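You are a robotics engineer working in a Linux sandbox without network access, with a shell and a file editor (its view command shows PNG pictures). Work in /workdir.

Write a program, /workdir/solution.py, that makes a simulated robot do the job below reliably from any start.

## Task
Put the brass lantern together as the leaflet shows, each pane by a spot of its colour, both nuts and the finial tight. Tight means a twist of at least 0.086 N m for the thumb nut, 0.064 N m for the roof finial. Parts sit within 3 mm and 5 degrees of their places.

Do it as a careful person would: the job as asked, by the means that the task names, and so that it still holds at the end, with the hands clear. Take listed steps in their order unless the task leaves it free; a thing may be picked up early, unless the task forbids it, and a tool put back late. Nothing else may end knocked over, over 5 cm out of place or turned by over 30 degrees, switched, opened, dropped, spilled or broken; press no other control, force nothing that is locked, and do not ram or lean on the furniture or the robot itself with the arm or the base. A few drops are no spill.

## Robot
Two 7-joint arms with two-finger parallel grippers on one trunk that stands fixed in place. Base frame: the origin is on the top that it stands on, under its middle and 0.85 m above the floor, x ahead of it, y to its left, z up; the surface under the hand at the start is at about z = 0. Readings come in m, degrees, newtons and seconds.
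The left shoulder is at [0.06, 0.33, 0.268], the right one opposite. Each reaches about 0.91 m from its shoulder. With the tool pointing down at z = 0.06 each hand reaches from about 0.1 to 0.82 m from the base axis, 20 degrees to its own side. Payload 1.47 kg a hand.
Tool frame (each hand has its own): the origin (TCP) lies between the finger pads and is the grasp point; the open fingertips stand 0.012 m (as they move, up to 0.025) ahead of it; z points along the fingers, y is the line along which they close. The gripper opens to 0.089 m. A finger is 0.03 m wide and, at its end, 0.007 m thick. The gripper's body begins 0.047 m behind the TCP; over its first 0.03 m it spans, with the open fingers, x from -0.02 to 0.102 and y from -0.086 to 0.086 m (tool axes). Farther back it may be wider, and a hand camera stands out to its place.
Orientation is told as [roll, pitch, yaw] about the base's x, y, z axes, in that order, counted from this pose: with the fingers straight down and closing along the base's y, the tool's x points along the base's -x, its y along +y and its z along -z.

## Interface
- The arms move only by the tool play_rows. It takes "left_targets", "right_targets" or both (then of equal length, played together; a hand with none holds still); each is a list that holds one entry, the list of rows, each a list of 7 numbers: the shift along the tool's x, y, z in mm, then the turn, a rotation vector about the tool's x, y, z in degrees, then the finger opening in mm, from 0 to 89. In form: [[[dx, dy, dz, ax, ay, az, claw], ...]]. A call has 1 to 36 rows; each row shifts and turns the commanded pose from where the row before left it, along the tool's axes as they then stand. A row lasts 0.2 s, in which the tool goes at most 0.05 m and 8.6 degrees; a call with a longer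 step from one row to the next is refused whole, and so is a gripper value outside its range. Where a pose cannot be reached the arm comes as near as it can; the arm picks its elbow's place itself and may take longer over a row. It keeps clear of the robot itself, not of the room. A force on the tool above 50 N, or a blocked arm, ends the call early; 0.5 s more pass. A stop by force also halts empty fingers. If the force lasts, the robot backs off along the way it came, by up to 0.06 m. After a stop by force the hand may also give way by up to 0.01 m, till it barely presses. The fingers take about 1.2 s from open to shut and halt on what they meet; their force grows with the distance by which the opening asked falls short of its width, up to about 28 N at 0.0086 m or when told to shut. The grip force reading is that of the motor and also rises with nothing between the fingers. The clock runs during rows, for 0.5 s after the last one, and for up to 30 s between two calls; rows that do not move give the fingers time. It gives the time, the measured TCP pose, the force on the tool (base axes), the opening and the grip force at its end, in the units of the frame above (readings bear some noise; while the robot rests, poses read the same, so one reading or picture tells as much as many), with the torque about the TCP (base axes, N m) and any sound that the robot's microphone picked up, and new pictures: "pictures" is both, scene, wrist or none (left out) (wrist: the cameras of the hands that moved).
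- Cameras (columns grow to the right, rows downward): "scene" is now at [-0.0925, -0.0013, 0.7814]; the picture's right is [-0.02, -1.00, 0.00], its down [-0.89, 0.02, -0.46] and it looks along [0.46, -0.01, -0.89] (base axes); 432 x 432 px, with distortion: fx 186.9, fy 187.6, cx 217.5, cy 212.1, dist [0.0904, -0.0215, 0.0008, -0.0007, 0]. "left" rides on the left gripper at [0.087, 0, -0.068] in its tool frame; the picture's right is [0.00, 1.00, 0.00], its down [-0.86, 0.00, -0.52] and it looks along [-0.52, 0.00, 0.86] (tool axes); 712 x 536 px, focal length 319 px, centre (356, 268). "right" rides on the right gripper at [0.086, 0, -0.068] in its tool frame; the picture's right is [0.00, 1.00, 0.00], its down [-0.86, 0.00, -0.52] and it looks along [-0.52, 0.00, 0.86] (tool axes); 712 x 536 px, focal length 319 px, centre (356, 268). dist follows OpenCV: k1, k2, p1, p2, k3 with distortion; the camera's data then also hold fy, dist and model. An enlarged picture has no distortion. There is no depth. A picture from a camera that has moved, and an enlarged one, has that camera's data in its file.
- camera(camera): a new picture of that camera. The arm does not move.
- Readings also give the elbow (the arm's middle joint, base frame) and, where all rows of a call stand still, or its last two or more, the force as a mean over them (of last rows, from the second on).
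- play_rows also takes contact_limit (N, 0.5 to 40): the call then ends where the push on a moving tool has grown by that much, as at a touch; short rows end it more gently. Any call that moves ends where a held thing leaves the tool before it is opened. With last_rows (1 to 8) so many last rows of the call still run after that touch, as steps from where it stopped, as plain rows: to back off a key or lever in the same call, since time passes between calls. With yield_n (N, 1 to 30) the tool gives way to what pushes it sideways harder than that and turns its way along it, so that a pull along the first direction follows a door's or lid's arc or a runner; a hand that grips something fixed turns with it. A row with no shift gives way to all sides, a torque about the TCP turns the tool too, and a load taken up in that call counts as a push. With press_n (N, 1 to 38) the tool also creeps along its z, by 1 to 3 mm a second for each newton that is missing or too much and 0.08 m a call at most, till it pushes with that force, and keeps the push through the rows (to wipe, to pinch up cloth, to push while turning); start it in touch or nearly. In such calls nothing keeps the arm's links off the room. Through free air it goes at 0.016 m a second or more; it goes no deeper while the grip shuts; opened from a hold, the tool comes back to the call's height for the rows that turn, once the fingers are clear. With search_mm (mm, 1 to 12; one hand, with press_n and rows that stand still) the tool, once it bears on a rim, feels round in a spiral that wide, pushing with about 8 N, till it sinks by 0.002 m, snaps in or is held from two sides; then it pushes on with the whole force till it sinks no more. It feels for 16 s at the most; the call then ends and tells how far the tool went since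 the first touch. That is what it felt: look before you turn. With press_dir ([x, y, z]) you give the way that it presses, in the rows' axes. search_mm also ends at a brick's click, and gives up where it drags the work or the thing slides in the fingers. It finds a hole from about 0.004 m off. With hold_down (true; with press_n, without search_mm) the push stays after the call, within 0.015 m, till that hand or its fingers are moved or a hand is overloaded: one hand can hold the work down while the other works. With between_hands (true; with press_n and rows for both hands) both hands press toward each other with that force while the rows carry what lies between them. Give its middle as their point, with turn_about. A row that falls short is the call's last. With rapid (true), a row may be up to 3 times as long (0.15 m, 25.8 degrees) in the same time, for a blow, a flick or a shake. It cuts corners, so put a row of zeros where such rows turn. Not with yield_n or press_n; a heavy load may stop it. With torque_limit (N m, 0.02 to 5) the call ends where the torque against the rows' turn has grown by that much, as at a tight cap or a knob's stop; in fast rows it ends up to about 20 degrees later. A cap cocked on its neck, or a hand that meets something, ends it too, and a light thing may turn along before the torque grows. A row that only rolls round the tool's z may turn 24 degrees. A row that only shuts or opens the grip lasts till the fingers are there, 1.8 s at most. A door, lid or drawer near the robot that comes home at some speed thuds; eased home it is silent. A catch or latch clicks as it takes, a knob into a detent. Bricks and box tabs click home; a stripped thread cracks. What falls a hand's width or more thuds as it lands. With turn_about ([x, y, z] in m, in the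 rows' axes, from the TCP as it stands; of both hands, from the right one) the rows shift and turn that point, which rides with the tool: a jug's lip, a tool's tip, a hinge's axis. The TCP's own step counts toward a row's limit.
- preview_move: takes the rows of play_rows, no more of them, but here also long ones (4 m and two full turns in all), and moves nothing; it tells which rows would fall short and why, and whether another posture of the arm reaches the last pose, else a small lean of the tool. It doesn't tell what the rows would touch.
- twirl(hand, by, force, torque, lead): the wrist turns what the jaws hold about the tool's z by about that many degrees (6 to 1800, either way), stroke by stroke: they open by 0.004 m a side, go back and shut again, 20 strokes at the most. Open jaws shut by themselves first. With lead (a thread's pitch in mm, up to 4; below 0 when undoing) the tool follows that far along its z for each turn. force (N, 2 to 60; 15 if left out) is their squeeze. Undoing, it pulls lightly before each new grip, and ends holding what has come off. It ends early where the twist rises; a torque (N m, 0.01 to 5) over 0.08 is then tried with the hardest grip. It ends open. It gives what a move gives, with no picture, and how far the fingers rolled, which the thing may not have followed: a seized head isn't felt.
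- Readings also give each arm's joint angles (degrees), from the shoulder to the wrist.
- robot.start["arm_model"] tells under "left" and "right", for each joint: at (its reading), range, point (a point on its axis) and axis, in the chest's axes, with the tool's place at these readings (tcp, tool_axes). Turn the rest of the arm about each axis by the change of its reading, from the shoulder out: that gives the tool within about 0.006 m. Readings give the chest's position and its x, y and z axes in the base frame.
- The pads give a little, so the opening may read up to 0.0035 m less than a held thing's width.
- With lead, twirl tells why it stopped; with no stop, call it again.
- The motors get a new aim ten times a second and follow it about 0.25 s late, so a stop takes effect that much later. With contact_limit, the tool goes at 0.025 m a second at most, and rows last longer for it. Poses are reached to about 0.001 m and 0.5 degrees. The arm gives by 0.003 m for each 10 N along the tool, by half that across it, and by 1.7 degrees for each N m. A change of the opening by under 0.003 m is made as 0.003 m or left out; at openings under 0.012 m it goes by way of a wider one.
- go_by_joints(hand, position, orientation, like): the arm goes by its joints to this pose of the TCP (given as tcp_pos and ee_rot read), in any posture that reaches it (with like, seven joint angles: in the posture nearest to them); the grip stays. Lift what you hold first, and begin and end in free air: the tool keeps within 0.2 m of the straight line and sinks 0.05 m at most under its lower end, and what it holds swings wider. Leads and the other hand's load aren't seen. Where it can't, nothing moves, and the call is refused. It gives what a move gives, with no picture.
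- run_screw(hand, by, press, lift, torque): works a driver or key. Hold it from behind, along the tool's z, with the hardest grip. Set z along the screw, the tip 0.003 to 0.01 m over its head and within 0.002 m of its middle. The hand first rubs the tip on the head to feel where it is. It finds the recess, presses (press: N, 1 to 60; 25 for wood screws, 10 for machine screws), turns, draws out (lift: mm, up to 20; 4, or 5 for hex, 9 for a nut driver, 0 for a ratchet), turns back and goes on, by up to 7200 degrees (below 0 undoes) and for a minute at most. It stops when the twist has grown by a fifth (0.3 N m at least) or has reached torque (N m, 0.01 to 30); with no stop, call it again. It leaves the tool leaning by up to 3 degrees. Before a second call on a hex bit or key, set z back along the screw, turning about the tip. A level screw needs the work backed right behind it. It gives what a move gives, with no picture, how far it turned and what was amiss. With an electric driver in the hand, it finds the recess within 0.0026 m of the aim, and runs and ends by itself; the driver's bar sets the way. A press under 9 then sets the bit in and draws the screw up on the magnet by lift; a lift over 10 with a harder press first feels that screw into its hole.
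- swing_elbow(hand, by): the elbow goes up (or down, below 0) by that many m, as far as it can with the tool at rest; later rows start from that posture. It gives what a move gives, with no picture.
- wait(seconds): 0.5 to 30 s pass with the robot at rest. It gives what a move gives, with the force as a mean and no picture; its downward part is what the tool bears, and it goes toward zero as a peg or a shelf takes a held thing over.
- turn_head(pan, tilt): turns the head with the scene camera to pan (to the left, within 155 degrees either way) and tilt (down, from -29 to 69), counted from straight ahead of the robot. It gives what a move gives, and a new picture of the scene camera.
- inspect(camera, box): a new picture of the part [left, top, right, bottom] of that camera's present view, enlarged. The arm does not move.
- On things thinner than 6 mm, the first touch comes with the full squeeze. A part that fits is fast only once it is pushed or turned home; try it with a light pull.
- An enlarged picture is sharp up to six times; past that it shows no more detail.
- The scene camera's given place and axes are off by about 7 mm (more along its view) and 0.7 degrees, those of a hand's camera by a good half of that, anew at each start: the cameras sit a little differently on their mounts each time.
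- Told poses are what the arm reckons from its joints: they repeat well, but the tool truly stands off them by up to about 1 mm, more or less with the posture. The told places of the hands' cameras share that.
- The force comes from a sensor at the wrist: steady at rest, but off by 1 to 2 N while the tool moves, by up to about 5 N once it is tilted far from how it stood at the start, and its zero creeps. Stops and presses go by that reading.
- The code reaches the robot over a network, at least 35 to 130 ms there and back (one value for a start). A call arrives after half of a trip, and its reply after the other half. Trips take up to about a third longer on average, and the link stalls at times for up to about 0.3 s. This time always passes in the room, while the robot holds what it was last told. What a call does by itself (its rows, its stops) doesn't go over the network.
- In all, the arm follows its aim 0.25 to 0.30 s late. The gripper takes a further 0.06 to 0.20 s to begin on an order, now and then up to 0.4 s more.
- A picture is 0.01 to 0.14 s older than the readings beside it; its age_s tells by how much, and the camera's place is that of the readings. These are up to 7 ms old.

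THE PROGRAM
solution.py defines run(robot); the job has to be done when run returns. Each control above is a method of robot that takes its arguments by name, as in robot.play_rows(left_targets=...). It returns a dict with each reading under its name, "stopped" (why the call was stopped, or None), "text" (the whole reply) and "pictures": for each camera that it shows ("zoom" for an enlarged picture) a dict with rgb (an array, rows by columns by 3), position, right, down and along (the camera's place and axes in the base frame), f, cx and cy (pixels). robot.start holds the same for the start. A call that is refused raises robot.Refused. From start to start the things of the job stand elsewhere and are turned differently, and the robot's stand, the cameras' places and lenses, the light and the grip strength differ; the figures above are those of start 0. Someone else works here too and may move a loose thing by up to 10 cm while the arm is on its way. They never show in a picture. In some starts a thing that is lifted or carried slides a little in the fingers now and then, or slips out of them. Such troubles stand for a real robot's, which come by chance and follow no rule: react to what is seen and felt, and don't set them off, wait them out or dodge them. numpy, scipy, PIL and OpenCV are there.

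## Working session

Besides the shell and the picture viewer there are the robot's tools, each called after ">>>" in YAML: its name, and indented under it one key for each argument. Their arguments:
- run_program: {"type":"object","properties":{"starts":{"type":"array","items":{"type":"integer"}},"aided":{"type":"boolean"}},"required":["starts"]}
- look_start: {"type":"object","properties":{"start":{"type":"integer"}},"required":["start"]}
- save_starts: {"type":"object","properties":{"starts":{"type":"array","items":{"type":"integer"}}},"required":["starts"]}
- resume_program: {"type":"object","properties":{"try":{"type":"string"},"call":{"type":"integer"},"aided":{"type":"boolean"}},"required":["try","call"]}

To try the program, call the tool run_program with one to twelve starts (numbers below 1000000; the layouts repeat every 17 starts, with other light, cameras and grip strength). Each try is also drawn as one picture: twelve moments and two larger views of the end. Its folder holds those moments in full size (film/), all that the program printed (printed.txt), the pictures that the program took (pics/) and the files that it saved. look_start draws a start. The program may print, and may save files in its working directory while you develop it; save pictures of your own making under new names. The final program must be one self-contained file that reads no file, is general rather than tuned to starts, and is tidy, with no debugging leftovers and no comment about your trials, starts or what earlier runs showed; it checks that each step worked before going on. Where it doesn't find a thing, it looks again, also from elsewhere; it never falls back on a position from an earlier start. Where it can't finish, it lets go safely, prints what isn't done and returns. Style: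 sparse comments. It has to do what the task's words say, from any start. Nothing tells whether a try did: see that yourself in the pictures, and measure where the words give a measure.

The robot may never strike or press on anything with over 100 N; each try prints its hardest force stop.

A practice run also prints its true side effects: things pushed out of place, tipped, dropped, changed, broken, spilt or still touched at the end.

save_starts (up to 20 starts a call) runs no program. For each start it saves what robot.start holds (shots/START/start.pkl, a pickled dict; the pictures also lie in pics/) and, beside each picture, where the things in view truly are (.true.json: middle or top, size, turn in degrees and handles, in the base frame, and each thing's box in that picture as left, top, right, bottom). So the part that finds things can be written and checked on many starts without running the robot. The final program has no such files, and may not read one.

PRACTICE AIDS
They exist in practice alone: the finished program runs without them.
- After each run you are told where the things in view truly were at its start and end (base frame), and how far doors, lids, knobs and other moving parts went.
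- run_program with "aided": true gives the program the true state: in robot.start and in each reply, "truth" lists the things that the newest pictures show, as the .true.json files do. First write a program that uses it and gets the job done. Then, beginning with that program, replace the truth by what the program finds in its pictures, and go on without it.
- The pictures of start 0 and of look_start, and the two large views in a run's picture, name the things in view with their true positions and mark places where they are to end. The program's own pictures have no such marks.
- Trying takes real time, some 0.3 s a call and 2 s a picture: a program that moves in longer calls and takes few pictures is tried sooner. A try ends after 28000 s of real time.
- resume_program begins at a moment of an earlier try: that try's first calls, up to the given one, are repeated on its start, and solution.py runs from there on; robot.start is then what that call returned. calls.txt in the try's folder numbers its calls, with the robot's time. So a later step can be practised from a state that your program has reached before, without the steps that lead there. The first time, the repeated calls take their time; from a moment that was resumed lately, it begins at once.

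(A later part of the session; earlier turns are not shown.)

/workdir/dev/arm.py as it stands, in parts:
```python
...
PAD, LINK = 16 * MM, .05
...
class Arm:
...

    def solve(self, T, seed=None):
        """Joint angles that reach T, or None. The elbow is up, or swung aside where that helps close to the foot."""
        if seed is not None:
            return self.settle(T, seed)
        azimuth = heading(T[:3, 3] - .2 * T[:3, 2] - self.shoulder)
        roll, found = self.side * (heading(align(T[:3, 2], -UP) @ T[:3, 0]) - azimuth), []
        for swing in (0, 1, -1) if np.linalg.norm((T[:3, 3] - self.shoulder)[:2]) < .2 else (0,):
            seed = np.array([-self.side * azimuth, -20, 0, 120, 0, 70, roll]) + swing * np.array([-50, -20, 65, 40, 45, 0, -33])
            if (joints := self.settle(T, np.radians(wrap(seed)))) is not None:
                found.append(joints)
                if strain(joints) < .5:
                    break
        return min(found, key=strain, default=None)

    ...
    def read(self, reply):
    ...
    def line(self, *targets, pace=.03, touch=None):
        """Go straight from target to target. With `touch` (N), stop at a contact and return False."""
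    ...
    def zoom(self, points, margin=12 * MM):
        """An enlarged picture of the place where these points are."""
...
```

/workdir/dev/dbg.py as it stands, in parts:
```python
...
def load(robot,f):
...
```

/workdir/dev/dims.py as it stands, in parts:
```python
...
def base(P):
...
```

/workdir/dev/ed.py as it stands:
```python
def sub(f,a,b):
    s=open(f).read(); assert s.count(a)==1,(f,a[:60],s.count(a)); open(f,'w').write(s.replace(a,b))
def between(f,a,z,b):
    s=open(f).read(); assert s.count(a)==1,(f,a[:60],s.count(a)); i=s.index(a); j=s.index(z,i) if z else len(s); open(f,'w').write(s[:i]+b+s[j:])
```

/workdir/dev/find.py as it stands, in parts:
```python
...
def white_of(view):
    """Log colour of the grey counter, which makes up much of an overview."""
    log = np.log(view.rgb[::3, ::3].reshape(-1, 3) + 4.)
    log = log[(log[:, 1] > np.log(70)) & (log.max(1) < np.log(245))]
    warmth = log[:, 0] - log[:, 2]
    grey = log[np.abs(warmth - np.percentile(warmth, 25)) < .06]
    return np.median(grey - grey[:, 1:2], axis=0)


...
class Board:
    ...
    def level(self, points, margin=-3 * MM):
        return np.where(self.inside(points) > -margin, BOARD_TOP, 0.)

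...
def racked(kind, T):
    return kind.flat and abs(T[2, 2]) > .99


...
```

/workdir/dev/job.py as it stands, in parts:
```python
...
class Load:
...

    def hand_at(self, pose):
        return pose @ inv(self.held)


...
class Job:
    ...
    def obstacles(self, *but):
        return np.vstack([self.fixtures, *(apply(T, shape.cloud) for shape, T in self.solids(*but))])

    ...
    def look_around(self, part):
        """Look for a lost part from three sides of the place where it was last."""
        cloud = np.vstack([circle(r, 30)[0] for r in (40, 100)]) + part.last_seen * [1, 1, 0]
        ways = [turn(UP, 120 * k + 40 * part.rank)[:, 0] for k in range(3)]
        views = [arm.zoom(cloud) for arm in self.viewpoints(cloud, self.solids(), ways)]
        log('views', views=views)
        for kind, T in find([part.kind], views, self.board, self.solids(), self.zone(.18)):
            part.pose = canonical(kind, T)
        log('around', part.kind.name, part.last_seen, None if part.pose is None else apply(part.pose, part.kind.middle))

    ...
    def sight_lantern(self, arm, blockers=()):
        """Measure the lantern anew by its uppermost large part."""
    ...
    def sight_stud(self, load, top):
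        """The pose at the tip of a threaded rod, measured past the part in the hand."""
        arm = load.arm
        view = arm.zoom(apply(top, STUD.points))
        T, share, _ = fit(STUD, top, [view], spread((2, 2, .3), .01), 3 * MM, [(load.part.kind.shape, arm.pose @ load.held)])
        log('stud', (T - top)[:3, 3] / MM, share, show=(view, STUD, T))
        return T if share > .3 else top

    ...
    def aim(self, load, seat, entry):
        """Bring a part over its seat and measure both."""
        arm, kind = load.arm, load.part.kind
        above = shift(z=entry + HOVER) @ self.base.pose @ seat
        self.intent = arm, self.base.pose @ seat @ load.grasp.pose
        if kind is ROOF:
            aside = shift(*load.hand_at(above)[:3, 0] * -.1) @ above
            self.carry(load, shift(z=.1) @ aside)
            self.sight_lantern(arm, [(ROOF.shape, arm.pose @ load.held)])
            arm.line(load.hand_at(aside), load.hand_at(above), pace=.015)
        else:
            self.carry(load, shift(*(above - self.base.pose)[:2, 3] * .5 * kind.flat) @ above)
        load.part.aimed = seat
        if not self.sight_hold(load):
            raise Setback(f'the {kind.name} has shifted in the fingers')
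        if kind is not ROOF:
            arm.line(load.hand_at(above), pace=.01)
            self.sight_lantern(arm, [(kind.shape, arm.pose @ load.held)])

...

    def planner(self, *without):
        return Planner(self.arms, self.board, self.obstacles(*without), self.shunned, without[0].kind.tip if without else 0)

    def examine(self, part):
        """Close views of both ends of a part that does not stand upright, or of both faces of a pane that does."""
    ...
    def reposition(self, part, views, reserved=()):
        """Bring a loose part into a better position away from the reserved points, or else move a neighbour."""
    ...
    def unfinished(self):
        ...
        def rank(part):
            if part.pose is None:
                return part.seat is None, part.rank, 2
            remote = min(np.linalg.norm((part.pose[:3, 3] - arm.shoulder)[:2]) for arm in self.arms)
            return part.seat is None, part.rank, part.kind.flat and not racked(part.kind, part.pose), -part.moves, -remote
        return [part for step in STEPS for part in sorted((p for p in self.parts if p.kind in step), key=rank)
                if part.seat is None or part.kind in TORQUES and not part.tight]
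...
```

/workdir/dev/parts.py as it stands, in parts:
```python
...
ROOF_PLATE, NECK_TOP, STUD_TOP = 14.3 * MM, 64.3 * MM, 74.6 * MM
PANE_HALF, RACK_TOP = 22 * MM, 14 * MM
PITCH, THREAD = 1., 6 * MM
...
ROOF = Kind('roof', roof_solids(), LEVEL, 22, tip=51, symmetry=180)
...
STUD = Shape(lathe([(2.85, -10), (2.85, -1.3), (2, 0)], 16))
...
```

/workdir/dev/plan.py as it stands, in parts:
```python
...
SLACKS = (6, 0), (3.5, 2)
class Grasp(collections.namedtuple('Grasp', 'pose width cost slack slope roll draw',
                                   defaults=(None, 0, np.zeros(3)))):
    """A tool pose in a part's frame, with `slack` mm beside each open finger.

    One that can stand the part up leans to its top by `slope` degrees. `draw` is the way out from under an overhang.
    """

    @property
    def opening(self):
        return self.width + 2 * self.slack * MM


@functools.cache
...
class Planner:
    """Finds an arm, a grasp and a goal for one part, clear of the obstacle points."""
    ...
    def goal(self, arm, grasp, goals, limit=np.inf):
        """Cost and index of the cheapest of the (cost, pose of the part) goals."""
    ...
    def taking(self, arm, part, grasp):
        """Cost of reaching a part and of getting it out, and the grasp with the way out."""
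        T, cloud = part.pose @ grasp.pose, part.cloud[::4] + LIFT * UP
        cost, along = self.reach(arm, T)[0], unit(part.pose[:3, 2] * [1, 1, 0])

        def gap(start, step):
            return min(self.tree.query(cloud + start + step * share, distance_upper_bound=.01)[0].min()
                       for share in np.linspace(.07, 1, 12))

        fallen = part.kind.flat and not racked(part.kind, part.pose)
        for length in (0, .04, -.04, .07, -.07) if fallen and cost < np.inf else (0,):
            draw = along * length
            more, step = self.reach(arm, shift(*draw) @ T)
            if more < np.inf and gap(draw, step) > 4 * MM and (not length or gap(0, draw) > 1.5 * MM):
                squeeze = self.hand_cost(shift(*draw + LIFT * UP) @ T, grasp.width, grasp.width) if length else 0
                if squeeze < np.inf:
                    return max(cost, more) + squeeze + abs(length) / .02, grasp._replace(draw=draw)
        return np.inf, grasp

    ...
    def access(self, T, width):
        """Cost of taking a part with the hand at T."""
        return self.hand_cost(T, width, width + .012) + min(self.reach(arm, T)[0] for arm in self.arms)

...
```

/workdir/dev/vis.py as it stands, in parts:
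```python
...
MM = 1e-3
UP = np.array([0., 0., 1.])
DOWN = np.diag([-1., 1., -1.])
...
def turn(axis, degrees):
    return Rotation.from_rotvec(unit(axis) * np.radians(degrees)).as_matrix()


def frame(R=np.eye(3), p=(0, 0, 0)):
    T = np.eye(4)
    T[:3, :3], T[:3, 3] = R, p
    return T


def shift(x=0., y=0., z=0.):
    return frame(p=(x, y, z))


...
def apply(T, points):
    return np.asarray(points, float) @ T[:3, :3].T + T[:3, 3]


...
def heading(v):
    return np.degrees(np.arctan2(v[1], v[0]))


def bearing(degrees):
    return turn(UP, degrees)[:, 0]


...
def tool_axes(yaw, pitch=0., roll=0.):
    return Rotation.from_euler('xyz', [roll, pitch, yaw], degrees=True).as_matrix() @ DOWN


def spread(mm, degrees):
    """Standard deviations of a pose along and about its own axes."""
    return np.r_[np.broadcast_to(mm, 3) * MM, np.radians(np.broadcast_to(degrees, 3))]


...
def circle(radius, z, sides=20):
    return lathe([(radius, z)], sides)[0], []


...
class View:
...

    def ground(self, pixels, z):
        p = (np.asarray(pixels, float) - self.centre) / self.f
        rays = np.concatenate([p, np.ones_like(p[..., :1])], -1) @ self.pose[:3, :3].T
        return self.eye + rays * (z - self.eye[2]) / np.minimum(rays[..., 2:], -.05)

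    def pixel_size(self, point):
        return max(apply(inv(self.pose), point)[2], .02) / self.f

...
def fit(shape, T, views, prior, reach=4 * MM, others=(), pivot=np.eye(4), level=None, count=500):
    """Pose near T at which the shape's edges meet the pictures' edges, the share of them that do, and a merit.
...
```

>>> resume_program:
  try: "042_start38"
  call: 806

```text
start 38: the program ran to its end; ended at 1764 s after 70 calls; force stops 0; side effects: none; picture: runs/043_start38/film.png
truly, at the start (base frame, m): lantern base middle [0.292, 0.015, 0.075], turned -90.0 degrees; candle cup middle [0.159, 0.267, 0.018], turned -148.0 degrees; short candle middle [0.216, 0.211, 0.037], turned 39.0 degrees; lantern column middle [0.207, 0.345, 0.05], turned -90.0 degrees; lantern column middle [0.207, 0.3, 0.05], turned -90.0 degrees; lantern column middle [0.207, 0.255, 0.05], turned -90.0 degrees; lantern column middle [0.257, 0.345, 0.05], turned -90.0 degrees; lantern column middle [0.257, 0.3, 0.05], turned -90.0 degrees; lantern column middle [0.257, 0.255, 0.05], turned -90.0 degrees; slotted crown middle [0.332, 0.19, 0.024], turned -90.0 degrees; red pane middle [0.198, -0.195, 0.059], turned -90.0 degrees; green pane middle [0.238, -0.12, 0.059], turned -90.0 degrees; blue pane middle [0.278, -0.195, 0.059], turned -90.0 degrees; red pane middle [0.278, -0.12, 0.059], turned -90.0 degrees; green pane middle [0.238, -0.195, 0.059], turned -90.0 degrees; blue pane middle [0.198, -0.12, 0.059], turned -90.0 degrees
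truly, at the end (base frame, m): lantern base middle [0.292, 0.015, 0.075], turned -90.0 degrees; candle cup middle [0.292, 0.016, 0.04], turned 31.0 degrees; short candle middle [0.291, 0.016, 0.057], turned -124.0 degrees; lantern column middle [0.293, -0.051, 0.066], turned -150.0 degrees; lantern column middle [0.235, -0.017, 0.066], turned -98.0 degrees; lantern column middle [0.235, 0.048, 0.066], turned 21.0 degrees; lantern column middle [0.292, 0.082, 0.066], turned -157.0 degrees; lantern column middle [0.35, 0.048, 0.066], turned 80.0 degrees; lantern column middle [0.35, -0.018, 0.066], turned 174.0 degrees; slotted crown middle [0.293, 0.015, 0.107], turned -90.0 degrees; red pane middle [0.235, 0.016, 0.075], turned -90.0 degrees; green pane middle [0.263, -0.034, 0.075], turned -29.0 degrees; blue pane middle [0.322, -0.034, 0.075], turned -150.0 degrees; red pane middle [0.349, 0.016, 0.075], turned -90.0 degrees; green pane middle [0.321, 0.065, 0.075], turned -30.0 degrees; blue pane middle [0.263, 0.064, 0.075], turned 30.0 degrees
```

```bash
cd /workdir/dev; grep -v '^S[0-9]*$' /workdir/runs/043_start38/log.txt | cut -c1-200
```

```text
810/1602 sight blue pane [0.2334 -0.2475 0.0148] d [-0.0010 -0.0007 0.0004] tilt 90.7 0.7388 0.9591 #81
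812/1606 sight blue pane [0.2341 -0.2474 0.0142] d [0.0007 0.0001 -0.0006] tilt 89.64 0.694 0.9406 #82
812/1606 plan drag blue pane right 30 [0.0052 -0.0193 0.0000] 
823/1648 sight blue pane [0.2393 -0.2656 0.0148] d [-0.0004 0.0012 0.0006] tilt 90.67 0.7384 0.9597 #83
825/1652 sight blue pane [0.2399 -0.2656 0.0143] d [0.0006 -0.0001 -0.0005] tilt 89.68 0.6927 0.9315 #84
825/1652 plan move blue pane right None [-0.5047 -0.0073 -0.8632] [0.2774 -0.1125 0.1050] [-0.0 -0.0 -1.0] 11.67 
829/1669 sight blue pane [0.2399 -0.2657 0.0143] d [-0.0001 -0.0001 0.0000] tilt 89.8 0.6963 0.956 #85
832/1675 grip blue pane 0.044 [-0.1 -0.4 -0.1 -0.0 -0.2 -0.0] 
839/1689 hold blue pane [-1.1 0.4 -0.5 -0.1 0.4 -0.1] 0.709 0.044 #86
841/1694 lowered [-0.2049 -0.5457 -0.1623] -0.09312 [0.0 0.1 1.4] 
847/1706 sight blue pane [0.2787 -0.1127 0.0585] d [0.0014 -0.0002 -0.0000] tilt 1.848 0.6674 0.8993 #87
849/1711 sight blue pane [0.2787 -0.1128 0.0584] d [-0.0001 -0.0001 -0.0001] tilt 1.861 0.6673 0.8992 #88
849/1711 plan seat blue pane left 90.34 30.58 cost 6.922 tilt 0.0001146 
862/1735 sight blue pane [0.2785 -0.1127 0.0584] d [-0.0002 0.0000 -0.0000] tilt 1.896 0.5761 0.5328 #89
865/1741 grip blue pane 0.0044 [0.4 -0.7 -0.2 0.1 0.0 0.1] 
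870/1749 marks [0.761 0.3474 0] 0.2386 
870/1749 hold blue pane [-0.6 -0.0 -0.4 0.0 0.4 -0.0] 1 0.0044 #90
872/1751 lantern crown [0.2916 0.0159 0.1036] d [-0.0 -0.0 0.3 0.0 0.0 -0.1] 0.6597 #91
874/1761 lowered [-0.1 -0.4 -1.0] 1.044 [-0.1 0.4 1.0] 
```

```bash
cd /workdir/dev; python build.py /tmp/s.py; awk 'length>120{print FILENAME": "FNR": "length": "$0}' vis.py parts.py find.py arm.py plan.py job.py | grep -v ' log(' | cut -c1-200; python - <<'EOF'
import ast,re,collections
s=open('/tmp/s.py').read(); t=ast.parse(s)
names=[n.name for n in ast.walk(t) if isinstance(n,(ast.FunctionDef,ast.ClassDef))]
for n in t.body:
    if isinstance(n,ast.Assign):
        names+=[x.id for x in ast.walk(n.targets[0]) if isinstance(x,ast.Name)]
for n in set(names):
    if len(re.findall(r'\b'+n+r'\b',s))<2: print('unused',n)
for f in ast.walk(t):
    if isinstance(f,ast.FunctionDef):
        st={x.id for x in ast.walk(f) if isinstance(x,ast.Name) and isinstance(x.ctx,ast.Store)}|{a.arg for a in f.args.args}
        ld={x.id for x in ast.walk(f) if isinstance(x,ast.Name) and isinstance(x.ctx,ast.Load)}
        if st-ld-{'_','self'}: print(f.name,st-ld-{'_','self'})
attrs=collections.Counter(x.attr for x in ast.walk(t) if isinstance(x,ast.Attribute) and isinstance(x.ctx,ast.Load))
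print({x.attr for x in ast.walk(t) if isinstance(x,ast.Attribute) and isinstance(x.ctx,ast.Store)}-set(attrs))
print([f.name for c in t.body if isinstance(c,ast.ClassDef) for f in c.body if isinstance(f,ast.FunctionDef) and f.name not in attrs])
EOF
```

```text
1891 lines; longest 148
parts.py: 62: 148:     the height `tip`, leaning by `tilt` degrees at most. It rights itself from a tilt of `lean` degrees and looks the same every `symmetry` degrees.
find.py: 171: 123:         grounded = not kind.symmetry or kind.flat and not racked(kind, T) and (points[:, 2] - level(points)).min() < 4 * MM
arm.py: 89: 128:             seed = np.array([-self.side * azimuth, -20, 0, 120, 0, 70, roll]) + swing * np.array([-50, -20, 65, 40, 45, 0, -33])
arm.py: 117: 123:         return np.vstack([*(np.linspace(a, b, 8) for a, b in zip(line, line[1:])), wrist + np.outer([-.05, .05], axes[5])])
arm.py: 181: 122:         """Go up to this height; where the arm can't go straight, back out along the fingers or make for its mid range."""
plan.py: 35: 123:     return [Grasp(P @ shift(z=kind.tip + PAD * np.sin(np.radians(abs(tilt)))) @ frame(turn([0, 1, 0], tilt) @ DOWN) @ back,
plan.py: 80: 123:         for tilt, aside, (slack, extra) in itertools.product(range(-40, 41, 10), (0, -8, 8), SLACKS) if slant < 30 else ():
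plan.py: 97: 121:     """Grasps of a pane by its long edges, with a corner of the pads at these heights and depths behind its face (mm)."""
plan.py: 101: 123:             for slope, height, depth, flip, (slack, extra) in itertools.product(slopes, heights, depths, (0, 180), SLACKS)]
plan.py: 190: 121:                     cost = (3 * max(1 - gap / .03, 0) + ((np.linalg.norm((T[:3, 3] - arm.shoulder)[:2]) - .38) / .2) ** 2
job.py: 153: 124:                 return np.concatenate([x[:6] / spread(4, .5), [(self.board.level(points) - points[:, 2]).max() / (.2 * MM)],
job.py: 190: 124:                 T = frame(turn(UP, heading(T[:3, 0]) - yaw) @ self.base.pose[:3, :3], np.r_[T[:2, 3], self.base.pose[2, 3]])
job.py: 353: 125:         T, share, _ = fit(STUD, top, [view], spread((2, 2, .3), .01), 3 * MM, [(load.part.kind.shape, arm.pose @ load.held)])
job.py: 474: 122:         """Lower a part into its seat. A pane that is stopped may have turned in the fingers, and has to be taken anew."""
job.py: 540: 124:         return Planner(self.arms, self.board, self.obstacles(*without), self.shunned, without[0].kind.tip if without else 0)
job.py: 575: 123:         spots = [(cost + min(planner.access(frame(tool_axes(a), point + .03 * UP), kind.width) for a in range(0, 360, 90)),
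job.py: 613: 126:             places = [(cost + min(planner.goal(arm, g, [(more, T)])[0] for more, arm, g in raising), T) for cost, T in places]
job.py: 638: 123:             return self.reposition(nearest, self.examine(nearest), [circle(r, 0)[0] + part.pose[:3, 3] for r in (50, 100)])
job.py: 678: 122:             return part.seat is None, part.rank, part.kind.flat and not racked(part.kind, part.pose), -part.moves, -remote
unused RACK_TOP
unused run
set()
['__init__', '__init__', 'ground', '__init__', '__init__', '__init__', '__init__', '__init__', '__init__', '__init__']
```

```bash
cd /workdir/dev; python - <<'EOF'
from ed import *
sub('parts.py','PANE_HALF, RACK_TOP = 22 * MM, 14 * MM','PANE_HALF = 22 * MM')
sub('parts.py','''    the height `tip`, leaning by `tilt` degrees at most. It rights itself from a tilt of `lean` degrees and looks the same every `symmetry` degrees.''','''    the height `tip`, leaning by `tilt` degrees at most. It rights itself from a tilt of `lean` degrees and looks the
    same every `symmetry` degrees.''')
between('vis.py','    def ground(self, pixels, z):','    def pixel_size','')
sub('find.py','''        grounded = not kind.symmetry or kind.flat and not racked(kind, T) and (points[:, 2] - level(points)).min() < 4 * MM
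''','''        low = (points[:, 2] - level(points)).min() < 4 * MM
        grounded = not kind.symmetry or kind.flat and low and not racked(kind, T)
''')
sub('find.py','''    log = np.log(view.rgb[::3, ::3].reshape(-1, 3) + 4.)
    log = log[(log[:, 1] > np.log(70)) & (log.max(1) < np.log(245))]
    warmth = log[:, 0] - log[:, 2]
    grey = log[np.abs(warmth - np.percentile(warmth, 25)) < .06]
''','''    tones = np.log(view.rgb[::3, ::3].reshape(-1, 3) + 4.)
    tones = tones[(tones[:, 1] > np.log(70)) & (tones.max(1) < np.log(245))]
    warmth = tones[:, 0] - tones[:, 2]
    grey = tones[np.abs(warmth - np.percentile(warmth, 25)) < .06]
''')
sub('arm.py','''            seed = np.array([-self.side * azimuth, -20, 0, 120, 0, 70, roll]) + swing * np.array([-50, -20, 65, 40, 45, 0, -33])
''','''            seed = [-self.side * azimuth, -20, 0, 120, 0, 70, roll] + swing * np.array([-50, -20, 65, 40, 45, 0, -33])
''')
sub('arm.py','''        return np.vstack([*(np.linspace(a, b, 8) for a, b in zip(line, line[1:])), wrist + np.outer([-.05, .05], axes[5])])
''','''        housing = wrist + np.outer([-.05, .05], axes[5])
        return np.vstack([*(np.linspace(a, b, 8) for a, b in zip(line, line[1:])), housing])
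''')
sub('arm.py','''"""Go up to this height; where the arm can't go straight, back out along the fingers or make for its mid range."""''','''"""Go up to this height: straight, or else back along the fingers, or else toward the arm's mid range."""''')
sub('plan.py','''    return [Grasp(P @ shift(z=kind.tip + PAD * np.sin(np.radians(abs(tilt)))) @ frame(turn([0, 1, 0], tilt) @ DOWN) @ back,
                  kind.width, cost + abs(tilt) / 10 + kind.flat * max(tilt - 10, 0) / 8, slack)
''','''    return [Grasp(P @ frame(turn([0, 1, 0], tilt) @ DOWN, (kind.tip + PAD * np.sin(np.radians(abs(tilt)))) * UP) @ back,
                  kind.width, cost + abs(tilt) / 10 + kind.flat * max(tilt - 10, 0) / 8, slack)
''')
sub('plan.py','''        for tilt, aside, (slack, extra) in itertools.product(range(-40, 41, 10), (0, -8, 8), SLACKS) if slant < 30 else ():
''','''        if slant >= 30:
            continue
        for tilt, aside, (slack, extra) in itertools.product(range(-40, 41, 10), (0, -8, 8), SLACKS):
''')
sub('plan.py','''    """Grasps of a pane by its long edges, with a corner of the pads at these heights and depths behind its face (mm)."""
    width = 2 * PANE_HALF
''','''    """Grasps of a pane by its long edges, with a pad's corner at these heights and depths behind its face (mm)."""
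    width, options = 2 * PANE_HALF, itertools.product(slopes, heights, depths, (0, 180), SLACKS)
''')
sub('plan.py','''            for slope, height, depth, flip, (slack, extra) in itertools.product(slopes, heights, depths, (0, 180), SLACKS)]''','''            for slope, height, depth, flip, (slack, extra) in options]''')
sub('plan.py','''                    cost = (3 * max(1 - gap / .03, 0) + ((np.linalg.norm((T[:3, 3] - arm.shoulder)[:2]) - .38) / .2) ** 2
''','''                    cost = (3 * max(1 - gap / .03, 0) + ((arm.distance(T) - .38) / .2) ** 2
''')
sub('arm.py','''    def solve(self, T, seed=None):''','''    def distance(self, T):
        return np.linalg.norm((T[:3, 3] - self.shoulder)[:2])

    def solve(self, T, seed=None):''')
sub('arm.py','''if np.linalg.norm((T[:3, 3] - self.shoulder)[:2]) < .2 else (0,):''','''if self.distance(T) < .2 else (0,):''')
sub('job.py','''                return np.concatenate([x[:6] / spread(4, .5), [(self.board.level(points) - points[:, 2]).max() / (.2 * MM)],
''','''                sunk = (self.board.level(points) - points[:, 2]).max()
                return np.concatenate([x[:6] / spread(4, .5), [sunk / (.2 * MM)],
''')
sub('job.py','''                T = frame(turn(UP, heading(T[:3, 0]) - yaw) @ self.base.pose[:3, :3], np.r_[T[:2, 3], self.base.pose[2, 3]])
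''','''                R = turn(UP, heading(T[:3, 0]) - yaw) @ self.base.pose[:3, :3]
                T = frame(R, np.r_[T[:2, 3], self.base.pose[2, 3]])
''')
sub('job.py','''        view = arm.zoom(apply(top, STUD.points))
        T, share, _ = fit(STUD, top, [view], spread((2, 2, .3), .01), 3 * MM, [(load.part.kind.shape, arm.pose @ load.held)])
''','''        view = arm.zoom(apply(top, STUD.points))
        T, share, _ = fit(STUD, top, [view], spread((2, 2, .3), .01), 3 * MM, [load.solid])
''')
sub('job.py','''        arm = load.arm
        view = arm.zoom(apply(top, STUD.points))''','''        view = load.arm.zoom(apply(top, STUD.points))''')
sub('job.py','''    def hand_at(self, pose):''','''    @property
    def solid(self):
        return self.part.kind.shape, self.arm.pose @ self.held

    def hand_at(self, pose):''')
sub('job.py','''self.sight_lantern(arm, [(ROOF.shape, arm.pose @ load.held)])''','''self.sight_lantern(arm, [load.solid])''')
sub('job.py','''self.sight_lantern(arm, [(kind.shape, arm.pose @ load.held)])''','''self.sight_lantern(arm, [load.solid])''')
sub('job.py','''"""Lower a part into its seat. A pane that is stopped may have turned in the fingers, and has to be taken anew."""''','''"""Lower a part into its seat. A pane that is stopped may have turned in the fingers and is taken anew."""''')
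sub('job.py','''    def planner(self, *without):
        return Planner(self.arms, self.board, self.obstacles(*without), self.shunned, without[0].kind.tip if without else 0)
''','''    def planner(self, part=None):
        return Planner(self.arms, self.board, self.obstacles(part), self.shunned, part.kind.tip if part else 0)
''')
sub('job.py','''        spots = [(cost + min(planner.access(frame(tool_axes(a), point + .03 * UP), kind.width) for a in range(0, 360, 90)),
                  point) for cost, point in planner.spots(part.pose[:3, 3], reserved)]
''','''        hands = [frame(tool_axes(yaw), .03 * UP) for yaw in range(0, 360, 90)]
        spots = [(cost + min(planner.access(shift(*point) @ hand, kind.width) for hand in hands), point)
                 for cost, point in planner.spots(part.pose[:3, 3], reserved)]
''')
sub('job.py','''            places = [(cost + min(planner.goal(arm, g, [(more, T)])[0] for more, arm, g in raising), T) for cost, T in places]
''','''            places = [(cost + min(planner.goal(arm, g, [(more, T)])[0] for more, arm, g in raising), T)
                      for cost, T in places]
''')
sub('job.py','''            return self.reposition(nearest, self.examine(nearest), [circle(r, 0)[0] + part.pose[:3, 3] for r in (50, 100)])
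''','''            surroundings = [circle(r, 0)[0] + part.pose[:3, 3] for r in (50, 100)]
            return self.reposition(nearest, self.examine(nearest), surroundings)
''')
sub('job.py','''            remote = min(np.linalg.norm((part.pose[:3, 3] - arm.shoulder)[:2]) for arm in self.arms)
            return part.seat is None, part.rank, part.kind.flat and not racked(part.kind, part.pose), -part.moves, -remote
''','''            fallen = part.kind.flat and not racked(part.kind, part.pose)
            return part.seat is None, part.rank, fallen, -part.moves, -min(arm.distance(part.pose) for arm in self.arms)
''')
sub('job.py','''[turn(UP, 120 * k + 40 * part.rank)[:, 0] for k in range(3)]''','''[bearing(120 * k + 40 * part.rank) for k in range(3)]''')
EOF
python build.py /tmp/s.py; awk 'length>120{print FILENAME": "FNR": "length": "$0}' vis.py parts.py find.py arm.py plan.py job.py | grep -v ' log(' | cut -c1-200; time python t_plan.py 3 7; bash full.sh
```

```text
1902 lines; longest 120
3 154s MOVE(cup r 55 z-0.99->203,179 up $12) MOVE(candle l 30 z-0.88->343,389 up $16) column:l/16$4 column:l/25$4 column:l/16$4 column:l/25$5 column:l/25$6 column:l/25$6 green pane:l/10$8 red pane:l/10$7 MOVE(nut l 10 z-0.97->353,-101 up $24) MOVE(nut r None z-0.95->323,-228 lie $20) MOVE(nut r 15 z-0.97->333,-231 up $8) MOVE(finial r 30 z-0.85->353,-201 up $8) 
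7 150s MOVE(cup r None z-1.00->198,135 up $3) BASE(r 289,15) candle:l/10$4 column:r/10$4 column:l/25$5 column:l/16$4 column:l/25$5 column:l/25$6 column:l/25$6 blue pane:r/10$7 green pane:l/10$8 red pane:l/16$10 MOVE(nut r 15 z-0.98->350,-284 up $11) MOVE(nut l 10 z-0.97->359,-124 up $9) MOVE(finial r None z-0.86->330,-317 lie $18) MOVE(finial r 30 z-0.87->330,-294 up $7) 
real	5m5.574s
user	5m5.248s
sys	0m0.138s
```

>>> run_program:
  starts: [68,69,70,71,72,73,74,75,76]

```text
start 68: the program ran to its end; ended at 1928 s after 751 calls; force stops 0; side effects: none; picture: runs/044_start68/film.png
truly, at the start (base frame, m): lantern base middle [0.292, 0.015, 0.075], turned -90.0 degrees; candle cup middle [0.212, 0.14, 0.024], turned -90.0 degrees; short candle middle [0.362, 0.338, 0.037], turned 38.0 degrees; lantern column middle [0.207, 0.345, 0.05], turned -90.0 degrees; lantern column middle [0.207, 0.3, 0.05], turned -90.0 degrees; lantern column middle [0.207, 0.255, 0.05], turned -90.0 degrees; lantern column middle [0.257, 0.345, 0.05], turned -90.0 degrees; lantern column middle [0.257, 0.3, 0.05], turned -90.0 degrees; lantern column middle [0.257, 0.255, 0.05], turned -90.0 degrees; slotted crown middle [0.332, 0.19, 0.024], turned -90.0 degrees; red pane middle [0.198, -0.195, 0.059], turned -90.0 degrees; green pane middle [0.238, -0.12, 0.059], turned -90.0 degrees; blue pane middle [0.278, -0.195, 0.059], turned -90.0 degrees; red pane middle [0.278, -0.12, 0.059], turned -90.0 degrees; green pane middle [0.238, -0.195, 0.059], turned -90.0 degrees; blue pane middle [0.198, -0.12, 0.059], turned -90.0 degrees
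truly, at the end (base frame, m): lantern base middle [0.292, 0.015, 0.075], turned -90.0 degrees; candle cup middle [0.292, 0.016, 0.04], turned -138.0 degrees; short candle middle [0.292, 0.016, 0.057], turned -10.0 degrees; lantern column middle [0.293, -0.05, 0.066], turned -175.0 degrees; lantern column middle [0.349, -0.019, 0.066], turned 142.0 degrees; lantern column middle [0.292, 0.082, 0.066], turned -128.0 degrees; lantern column middle [0.349, 0.048, 0.066], turned 50.0 degrees; lantern column middle [0.236, 0.048, 0.066], turned -135.0 degrees; lantern column middle [0.235, -0.017, 0.066], turned -134.0 degrees; slotted crown middle [0.292, 0.016, 0.107], turned -90.0 degrees; green pane middle [0.263, -0.033, 0.075], turned -30.0 degrees; blue pane middle [0.263, 0.065, 0.075], turned 30.0 degrees; red pane middle [0.235, 0.016, 0.075], turned 89.0 degrees; blue pane middle [0.321, -0.034, 0.075], turned -150.0 degrees; lantern roof middle [0.294, 0.017, 0.151], turned -90.0 degrees; thumb nut middle [0.292, -0.051, 0.141], turned 177.0 degrees
387 setback: the part slipped out of the fingers
605 setback: the part slipped out of the fingers
751 the lantern is together

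start 69: the program ran to its end; ended at 1839 s after 859 calls; force stops 0; side effects: none; picture: runs/044_start69/film.png
truly, at the start (base frame, m): lantern base middle [0.34, -0.098, 0.075], turned -15.0 degrees; candle cup middle [0.204, 0.039, 0.024], turned -91.0 degrees; short candle middle [0.26, 0.321, 0.025], turned 74.0 degrees; lantern column middle [0.203, 0.245, 0.05], turned -91.0 degrees; lantern column middle [0.202, 0.2, 0.05], turned -91.0 degrees; lantern column middle [0.201, 0.155, 0.05], turned -91.0 degrees; lantern column middle [0.253, 0.244, 0.05], turned -91.0 degrees; lantern column middle [0.252, 0.199, 0.05], turned -91.0 degrees; lantern column middle [0.251, 0.154, 0.05], turned -91.0 degrees; slotted crown middle [0.325, 0.087, 0.024], turned -91.0 degrees; red pane middle [0.184, -0.295, 0.059], turned -91.0 degrees; green pane middle [0.226, -0.221, 0.059], turned -91.0 degrees; blue pane middle [0.264, -0.297, 0.059], turned -91.0 degrees; red pane middle [0.266, -0.222, 0.059], turned -91.0 degrees; green pane middle [0.224, -0.296, 0.059], turned -91.0 degrees; blue pane middle [0.186, -0.22, 0.059], turned -91.0 degrees
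truly, at the end (base frame, m): lantern base middle [0.283, -0.091, 0.075], turned -13.0 degrees; candle cup middle [0.282, -0.091, 0.04], turned 113.0 degrees; short candle middle [0.281, -0.091, 0.057], turned -124.0 degrees; lantern column middle [0.218, -0.076, 0.066], turned -1.0 degrees; lantern column middle [0.347, -0.105, 0.066], turned 144.0 degrees; lantern column middle [0.303, -0.154, 0.066], turned 83.0 degrees; lantern column middle [0.237, -0.14, 0.066], turned 56.0 degrees; lantern column middle [0.328, -0.043, 0.066], turned 136.0 degrees; lantern column middle [0.263, -0.028, 0.066], turned -59.0 degrees; slotted crown middle [0.283, -0.091, 0.107], turned -133.0 degrees; red pane middle [0.271, -0.147, 0.075], turned 166.0 degrees; green pane middle [0.242, -0.051, 0.075], turned 47.0 degrees; blue pane middle [0.228, -0.107, 0.075], turned -73.0 degrees; red pane middle [0.297, -0.035, 0.075], turned 167.0 degrees; green pane middle [0.325, -0.13, 0.075], turned -133.0 degrees; blue pane middle [0.337, -0.074, 0.075], turned -73.0 degrees
457 setback: the red pane does not go in
507 setback: the red pane is nowhere to be seen
542 setback: the red pane is nowhere to be seen
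585 setback: the place is out of reach
618 setback: the red pane is nowhere to be seen
665 setback: the red pane is nowhere to be seen
700 setback: the red pane is nowhere to be seen
745 setback: the place is out of reach
778 setback: the red pane is nowhere to be seen
822 setback: the place is out of reach
855 setback: the red pane is nowhere to be seen
859 not done: red pane, roof, nut, nut, finial

start 70: the program ran to its end; ended at 2064 s after 779 calls; force stops 0; side effects: none; picture: runs/044_start70/film.png
truly, at the start (base frame, m): lantern base middle [0.292, 0.015, 0.075], turned -90.0 degrees; candle cup middle [0.212, 0.14, 0.024], turned -90.0 degrees; short candle middle [0.325, 0.379, 0.037], turned -147.0 degrees; lantern column middle [0.207, 0.345, 0.05], turned -90.0 degrees; lantern column middle [0.207, 0.3, 0.05], turned -90.0 degrees; lantern column middle [0.207, 0.255, 0.05], turned -90.0 degrees; lantern column middle [0.257, 0.345, 0.05], turned -90.0 degrees; lantern column middle [0.257, 0.3, 0.05], turned -90.0 degrees; lantern column middle [0.257, 0.255, 0.05], turned -90.0 degrees; slotted crown middle [0.332, 0.19, 0.024], turned -90.0 degrees; red pane middle [0.198, -0.195, 0.059], turned -90.0 degrees; green pane middle [0.238, -0.12, 0.059], turned -90.0 degrees; blue pane middle [0.278, -0.195, 0.059], turned -90.0 degrees; red pane middle [0.278, -0.12, 0.059], turned -90.0 degrees; green pane middle [0.238, -0.195, 0.059], turned -90.0 degrees; blue pane middle [0.198, -0.12, 0.059], turned -90.0 degrees
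truly, at the end (base frame, m): lantern base middle [0.291, 0.006, 0.075], turned -89.0 degrees; short candle middle [0.291, 0.006, 0.057], turned -115.0 degrees; lantern column middle [0.233, 0.038, 0.065], turned -134.0 degrees; lantern column middle [0.234, -0.028, 0.065], turned -131.0 degrees; slotted crown middle [0.292, 0.006, 0.107], turned -90.0 degrees; red pane middle [0.235, 0.005, 0.075], turned -89.0 degrees; lantern roof middle [0.291, 0.007, 0.148], turned -90.0 degrees; thumb nut middle [0.292, -0.06, 0.138], turned 91.0 degrees; thumb nut middle [0.291, 0.072, 0.138], turned -79.0 degrees; roof finial middle [0.291, 0.007, 0.198], turned -25.0 degrees
651 setback: the finial is not where it was
682 setback: the finial is not where it was
779 the lantern is together

start 71: the program ran to its end; ended at 1939 s after 728 calls; force stops 0; side effects: none; picture: runs/044_start71/film.png
truly, at the start (base frame, m): lantern base middle [0.292, 0.065, 0.075], turned -90.0 degrees; candle cup middle [0.16, 0.195, 0.019], turned -152.0 degrees; short candle middle [0.217, 0.468, 0.011], turned 180.0 degrees; lantern column middle [0.207, 0.395, 0.05], turned -90.0 degrees; lantern column middle [0.207, 0.35, 0.05], turned -90.0 degrees; lantern column middle [0.207, 0.305, 0.05], turned -90.0 degrees; lantern column middle [0.257, 0.395, 0.05], turned -90.0 degrees; lantern column middle [0.257, 0.35, 0.05], turned -90.0 degrees; lantern column middle [0.257, 0.305, 0.05], turned -90.0 degrees; slotted crown middle [0.332, 0.24, 0.024], turned -90.0 degrees; red pane middle [0.198, -0.145, 0.059], turned -90.0 degrees; green pane middle [0.238, -0.07, 0.059], turned -90.0 degrees; blue pane middle [0.278, -0.145, 0.059], turned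 -90.0 degrees; red pane middle [0.278, -0.07, 0.059], turned -90.0 degrees; green pane middle [0.238, -0.145, 0.059], turned -90.0 degrees; blue pane middle [0.198, -0.07, 0.059], turned -90.0 degrees
truly, at the end (base frame, m): lantern base middle [0.292, 0.065, 0.075], turned -90.0 degrees; lantern column middle [0.235, 0.032, 0.065], turned -156.0 degrees; lantern column middle [0.35, 0.099, 0.065], turned 75.0 degrees; lantern column middle [0.234, 0.099, 0.065], turned -128.0 degrees; slotted crown middle [0.293, 0.066, 0.107], turned -31.0 degrees; green pane middle [0.265, 0.017, 0.075], turned -30.0 degrees; red pane middle [0.235, 0.065, 0.075], turned -90.0 degrees; lantern roof middle [0.293, 0.066, 0.148], turned -91.0 degrees; thumb nut middle [0.292, 0.131, 0.138], turned 51.0 degrees; thumb nut middle [0.292, -0.001, 0.138], turned -172.0 degrees; roof finial middle [0.293, 0.066, 0.198], turned 139.0 degrees
728 the lantern is together

start 72: the program ran to its end; ended at 2254 s after 890 calls; force stops 0; side effects: none; picture: runs/044_start72/film.png
truly, at the start (base frame, m): lantern base middle [0.292, 0.015, 0.075], turned -90.0 degrees; candle cup middle [0.159, 0.267, 0.018], turned -148.0 degrees; short candle middle [0.216, 0.211, 0.037], turned 39.0 degrees; lantern column middle [0.207, 0.345, 0.05], turned -90.0 degrees; lantern column middle [0.207, 0.3, 0.05], turned -90.0 degrees; lantern column middle [0.207, 0.255, 0.05], turned -90.0 degrees; lantern column middle [0.257, 0.345, 0.05], turned -90.0 degrees; lantern column middle [0.257, 0.3, 0.05], turned -90.0 degrees; lantern column middle [0.257, 0.255, 0.05], turned -90.0 degrees; slotted crown middle [0.332, 0.19, 0.024], turned -90.0 degrees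; red pane middle [0.198, -0.195, 0.059], turned -90.0 degrees; green pane middle [0.238, -0.12, 0.059], turned -90.0 degrees; blue pane middle [0.278, -0.195, 0.059], turned -90.0 degrees; red pane middle [0.278, -0.12, 0.059], turned -90.0 degrees; green pane middle [0.238, -0.195, 0.059], turned -90.0 degrees; blue pane middle [0.198, -0.12, 0.059], turned -90.0 degrees
truly, at the end (base frame, m): lantern base middle [0.292, 0.015, 0.075], turned -90.0 degrees; short candle middle [0.292, 0.016, 0.057], turned -136.0 degrees; lantern column middle [0.234, -0.018, 0.065], turned -101.0 degrees; lantern column middle [0.235, 0.048, 0.065], turned 38.0 degrees; lantern column middle [0.292, 0.08, 0.065], turned -149.0 degrees; lantern column middle [0.35, 0.047, 0.065], turned 82.0 degrees; lantern column middle [0.349, -0.019, 0.065], turned 172.0 degrees; slotted crown middle [0.293, 0.014, 0.107], turned -90.0 degrees; green pane middle [0.263, -0.036, 0.075], turned -30.0 degrees; blue pane middle [0.263, 0.064, 0.075], turned 30.0 degrees; red pane middle [0.236, 0.014, 0.075], turned 90.0 degrees; green pane middle [0.321, 0.064, 0.075], turned -30.0 degrees; lantern roof middle [0.293, 0.015, 0.148], turned -90.0 degrees; thumb nut middle [0.292, 0.081, 0.138], turned -25.0 degrees; thumb nut middle [0.292, -0.051, 0.138], turned 108.0 degrees; roof finial middle [0.293, 0.015, 0.198], turned 50.0 degrees
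735 setback: the finial is not where it was
775 setback: the finial is nowhere to be seen
828 setback: the finial is not where it was
890 the lantern is together

start 73: the program ran to its end; ended at 2105 s after 779 calls; force stops 0; side effects: none; picture: runs/044_start73/film.png
truly, at the start (base frame, m): lantern base middle [0.292, 0.015, 0.075], turned -90.0 degrees; candle cup middle [0.212, 0.14, 0.024], turned -90.0 degrees; short candle middle [0.291, 0.314, 0.037], turned -170.0 degrees; lantern column middle [0.207, 0.345, 0.05], turned -90.0 degrees; lantern column middle [0.207, 0.3, 0.05], turned -90.0 degrees; lantern column middle [0.207, 0.255, 0.05], turned -90.0 degrees; lantern column middle [0.257, 0.345, 0.05], turned -90.0 degrees; lantern column middle [0.257, 0.3, 0.05], turned -90.0 degrees; lantern column middle [0.257, 0.255, 0.05], turned -90.0 degrees; slotted crown middle [0.332, 0.19, 0.024], turned -90.0 degrees; red pane middle [0.198, -0.195, 0.059], turned -90.0 degrees; green pane middle [0.238, -0.12, 0.059], turned -90.0 degrees; blue pane middle [0.278, -0.195, 0.059], turned -90.0 degrees; red pane middle [0.278, -0.12, 0.059], turned -90.0 degrees; green pane middle [0.238, -0.195, 0.059], turned -90.0 degrees; blue pane middle [0.198, -0.12, 0.059], turned -90.0 degrees
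truly, at the end (base frame, m): lantern base middle [0.291, 0.016, 0.075], turned -90.0 degrees; candle cup middle [0.292, 0.016, 0.04], turned -46.0 degrees; short candle middle [0.292, 0.016, 0.057], turned -98.0 degrees; lantern column middle [0.291, -0.05, 0.065], turned -156.0 degrees; lantern column middle [0.347, -0.017, 0.065], turned 143.0 degrees; lantern column middle [0.291, 0.082, 0.065], turned -142.0 degrees; lantern column middle [0.348, 0.05, 0.065], turned 79.0 degrees; lantern column middle [0.233, 0.048, 0.065], turned -126.0 degrees; lantern column middle [0.233, -0.017, 0.065], turned -142.0 degrees; slotted crown middle [0.292, 0.016, 0.107], turned -90.0 degrees; green pane middle [0.262, -0.033, 0.075], turned -30.0 degrees; blue pane middle [0.264, 0.066, 0.075], turned -150.0 degrees; red pane middle [0.234, 0.017, 0.075], turned -90.0 degrees; blue pane middle [0.322, -0.033, 0.075], turned -150.0 degrees; lantern roof middle [0.291, 0.017, 0.148], turned 90.0 degrees; thumb nut middle [0.291, -0.05, 0.138], turned -134.0 degrees
72 setback: the cup is not where it was
779 the lantern is together

start 74: the program ran to its end; ended at 2488 s after 1000 calls; force stops 0; side effects: none; picture: runs/044_start74/film.png
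truly, at the start (base frame, m): lantern base middle [0.292, 0.015, 0.075], turned -90.0 degrees; candle cup middle [0.404, -0.05, 0.024], turned -50.0 degrees; short candle middle [0.203, 0.422, 0.011], turned 0.0 degrees; lantern column middle [0.207, 0.345, 0.05], turned -90.0 degrees; lantern column middle [0.207, 0.3, 0.05], turned -90.0 degrees; lantern column middle [0.207, 0.255, 0.05], turned -90.0 degrees; lantern column middle [0.257, 0.345, 0.05], turned -90.0 degrees; lantern column middle [0.257, 0.3, 0.05], turned -90.0 degrees; lantern column middle [0.257, 0.255, 0.05], turned -90.0 degrees; slotted crown middle [0.332, 0.19, 0.024], turned -90.0 degrees; red pane middle [0.198, -0.195, 0.059], turned -90.0 degrees; green pane middle [0.238, -0.12, 0.059], turned -90.0 degrees; blue pane middle [0.278, -0.195, 0.059], turned -90.0 degrees; red pane middle [0.278, -0.12, 0.059], turned -90.0 degrees; green pane middle [0.238, -0.195, 0.059], turned -90.0 degrees; blue pane middle [0.198, -0.12, 0.059], turned -90.0 degrees
truly, at the end (base frame, m): lantern base middle [0.292, 0.015, 0.075], turned -90.0 degrees; candle cup middle [0.292, 0.016, 0.04], turned 51.0 degrees; short candle middle [0.292, 0.016, 0.057], turned -162.0 degrees; lantern column middle [0.291, -0.051, 0.065], turned -150.0 degrees; lantern column middle [0.349, -0.018, 0.065], turned 145.0 degrees; lantern column middle [0.292, 0.082, 0.065], turned -125.0 degrees; lantern column middle [0.349, 0.048, 0.065], turned 74.0 degrees; lantern column middle [0.235, 0.048, 0.065], turned -127.0 degrees; lantern column middle [0.235, -0.018, 0.065], turned -127.0 degrees; slotted crown middle [0.293, 0.015, 0.107], turned -30.0 degrees; green pane middle [0.264, -0.035, 0.075],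 turned -30.0 degrees; blue pane middle [0.264, 0.064, 0.075], turned 30.0 degrees; red pane middle [0.236, 0.016, 0.075], turned 90.0 degrees; lantern roof middle [0.293, 0.015, 0.148], turned -90.0 degrees; thumb nut middle [0.292, -0.051, 0.138], turned 36.0 degrees; thumb nut middle [0.292, 0.081, 0.138], turned 159.0 degrees
270 setback: the part slipped out of the fingers
579 setback: the part slipped out of the fingers
697 setback: the part slipped out of the fingers
771 setback: the part slipped out of the fingers
819 setback: the part slipped out of the fingers
1000 the lantern is together

start 75: the program ran to its end; ended at 1970 s after 738 calls; force stops 0; side effects: none; picture: runs/044_start75/film.png
truly, at the start (base frame, m): lantern base middle [0.406, 0.01, 0.075], turned -90.0 degrees; candle cup middle [0.271, -0.025, 0.024], turned -130.0 degrees; short candle middle [0.31, 0.311, 0.037], turned 43.0 degrees; lantern column middle [0.202, 0.35, 0.05], turned -90.0 degrees; lantern column middle [0.203, 0.305, 0.05], turned -90.0 degrees; lantern column middle [0.203, 0.26, 0.05], turned -90.0 degrees; lantern column middle [0.252, 0.35, 0.05], turned -90.0 degrees; lantern column middle [0.253, 0.305, 0.05], turned -90.0 degrees; lantern column middle [0.253, 0.26, 0.05], turned -90.0 degrees; slotted crown middle [0.328, 0.195, 0.024], turned -90.0 degrees; red pane middle [0.195, -0.19, 0.059], turned -90.0 degrees; green pane middle [0.235, -0.115, 0.059], turned -90.0 degrees; blue pane middle [0.275, -0.19, 0.059], turned -90.0 degrees; red pane middle [0.275, -0.115, 0.059], turned -90.0 degrees; green pane middle [0.235, -0.19, 0.059], turned -90.0 degrees; blue pane middle [0.195, -0.115, 0.059], turned -90.0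 degrees
truly, at the end (base frame, m): lantern base middle [0.289, 0.014, 0.075], turned -89.0 degrees; short candle middle [0.29, 0.013, 0.057], turned -169.0 degrees; slotted crown middle [0.289, 0.014, 0.107], turned -89.0 degrees; red pane middle [0.233, 0.013, 0.075], turned 91.0 degrees; lantern roof middle [0.29, 0.015, 0.148], turned -89.0 degrees; thumb nut middle [0.291, -0.052, 0.138], turned -178.0 degrees; thumb nut middle [0.288, 0.08, 0.138], turned 106.0 degrees; roof finial middle [0.29, 0.015, 0.198], turned -149.0 degrees
738 the lantern is together

start 76: the program ran to its end; ended at 2109 s after 807 calls; force stops 0; side effects: none; picture: runs/044_start76/film.png
truly, at the start (base frame, m): lantern base middle [0.374, 0.007, 0.075], turned 170.0 degrees; candle cup middle [0.212, 0.14, 0.024], turned -90.0 degrees; short candle middle [0.336, 0.371, 0.037], turned -80.0 degrees; lantern column middle [0.207, 0.345, 0.05], turned -90.0 degrees; lantern column middle [0.207, 0.3, 0.05], turned -90.0 degrees; lantern column middle [0.207, 0.255, 0.05], turned -90.0 degrees; lantern column middle [0.257, 0.345, 0.05], turned -90.0 degrees; lantern column middle [0.257, 0.3, 0.05], turned -90.0 degrees; lantern column middle [0.257, 0.255, 0.05], turned -90.0 degrees; slotted crown middle [0.332, 0.19, 0.024], turned -90.0 degrees; red pane middle [0.198, -0.195, 0.059], turned -90.0 degrees; green pane middle [0.238, -0.12, 0.059], turned -90.0 degrees; blue pane middle [0.278, -0.195, 0.059], turned -90.0 degrees; red pane middle [0.278, -0.12, 0.059], turned -90.0 degrees; green pane middle [0.238, -0.195, 0.059], turned -90.0 degrees; blue pane middle [0.198, -0.12, 0.059], turned -90.0 degrees
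truly, at the end (base frame, m): lantern base middle [0.292, 0.007, 0.075], turned 170.0 degrees; candle cup middle [0.292, 0.007, 0.04], turned -64.0 degrees; short candle middle [0.291, 0.007, 0.057], turned -45.0 degrees; lantern column middle [0.357, -0.006, 0.065], turned 119.0 degrees; lantern column middle [0.315, -0.056, 0.065], turned -137.0 degrees; lantern column middle [0.228, 0.019, 0.065], turned -160.0 degrees; lantern column middle [0.27, 0.069, 0.065], turned 170.0 degrees; lantern column middle [0.25, -0.044, 0.065], turned -95.0 degrees; lantern column middle [0.335, 0.058, 0.065], turned -160.0 degrees; slotted crown middle [0.293, 0.007, 0.107], turned -70.0 degrees; red pane middle [0.304, 0.063, 0.075], turned -11.0 degrees; green pane middle [0.249, 0.043, 0.075], turned 50.0 degrees; blue pane middle [0.238, -0.012, 0.075], turned -70.0 degrees; red pane middle [0.284, -0.049, 0.075], turned -10.0 degrees; green pane middle [0.337, -0.031, 0.075], turned 50.0 degrees; blue pane middle [0.347, 0.027, 0.075], turned -70.0 degrees
362 setback: the part slipped out of the fingers
614 setback: the part slipped out of the fingers
719 setback: the part slipped out of the fingers
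807 the lantern is together
```

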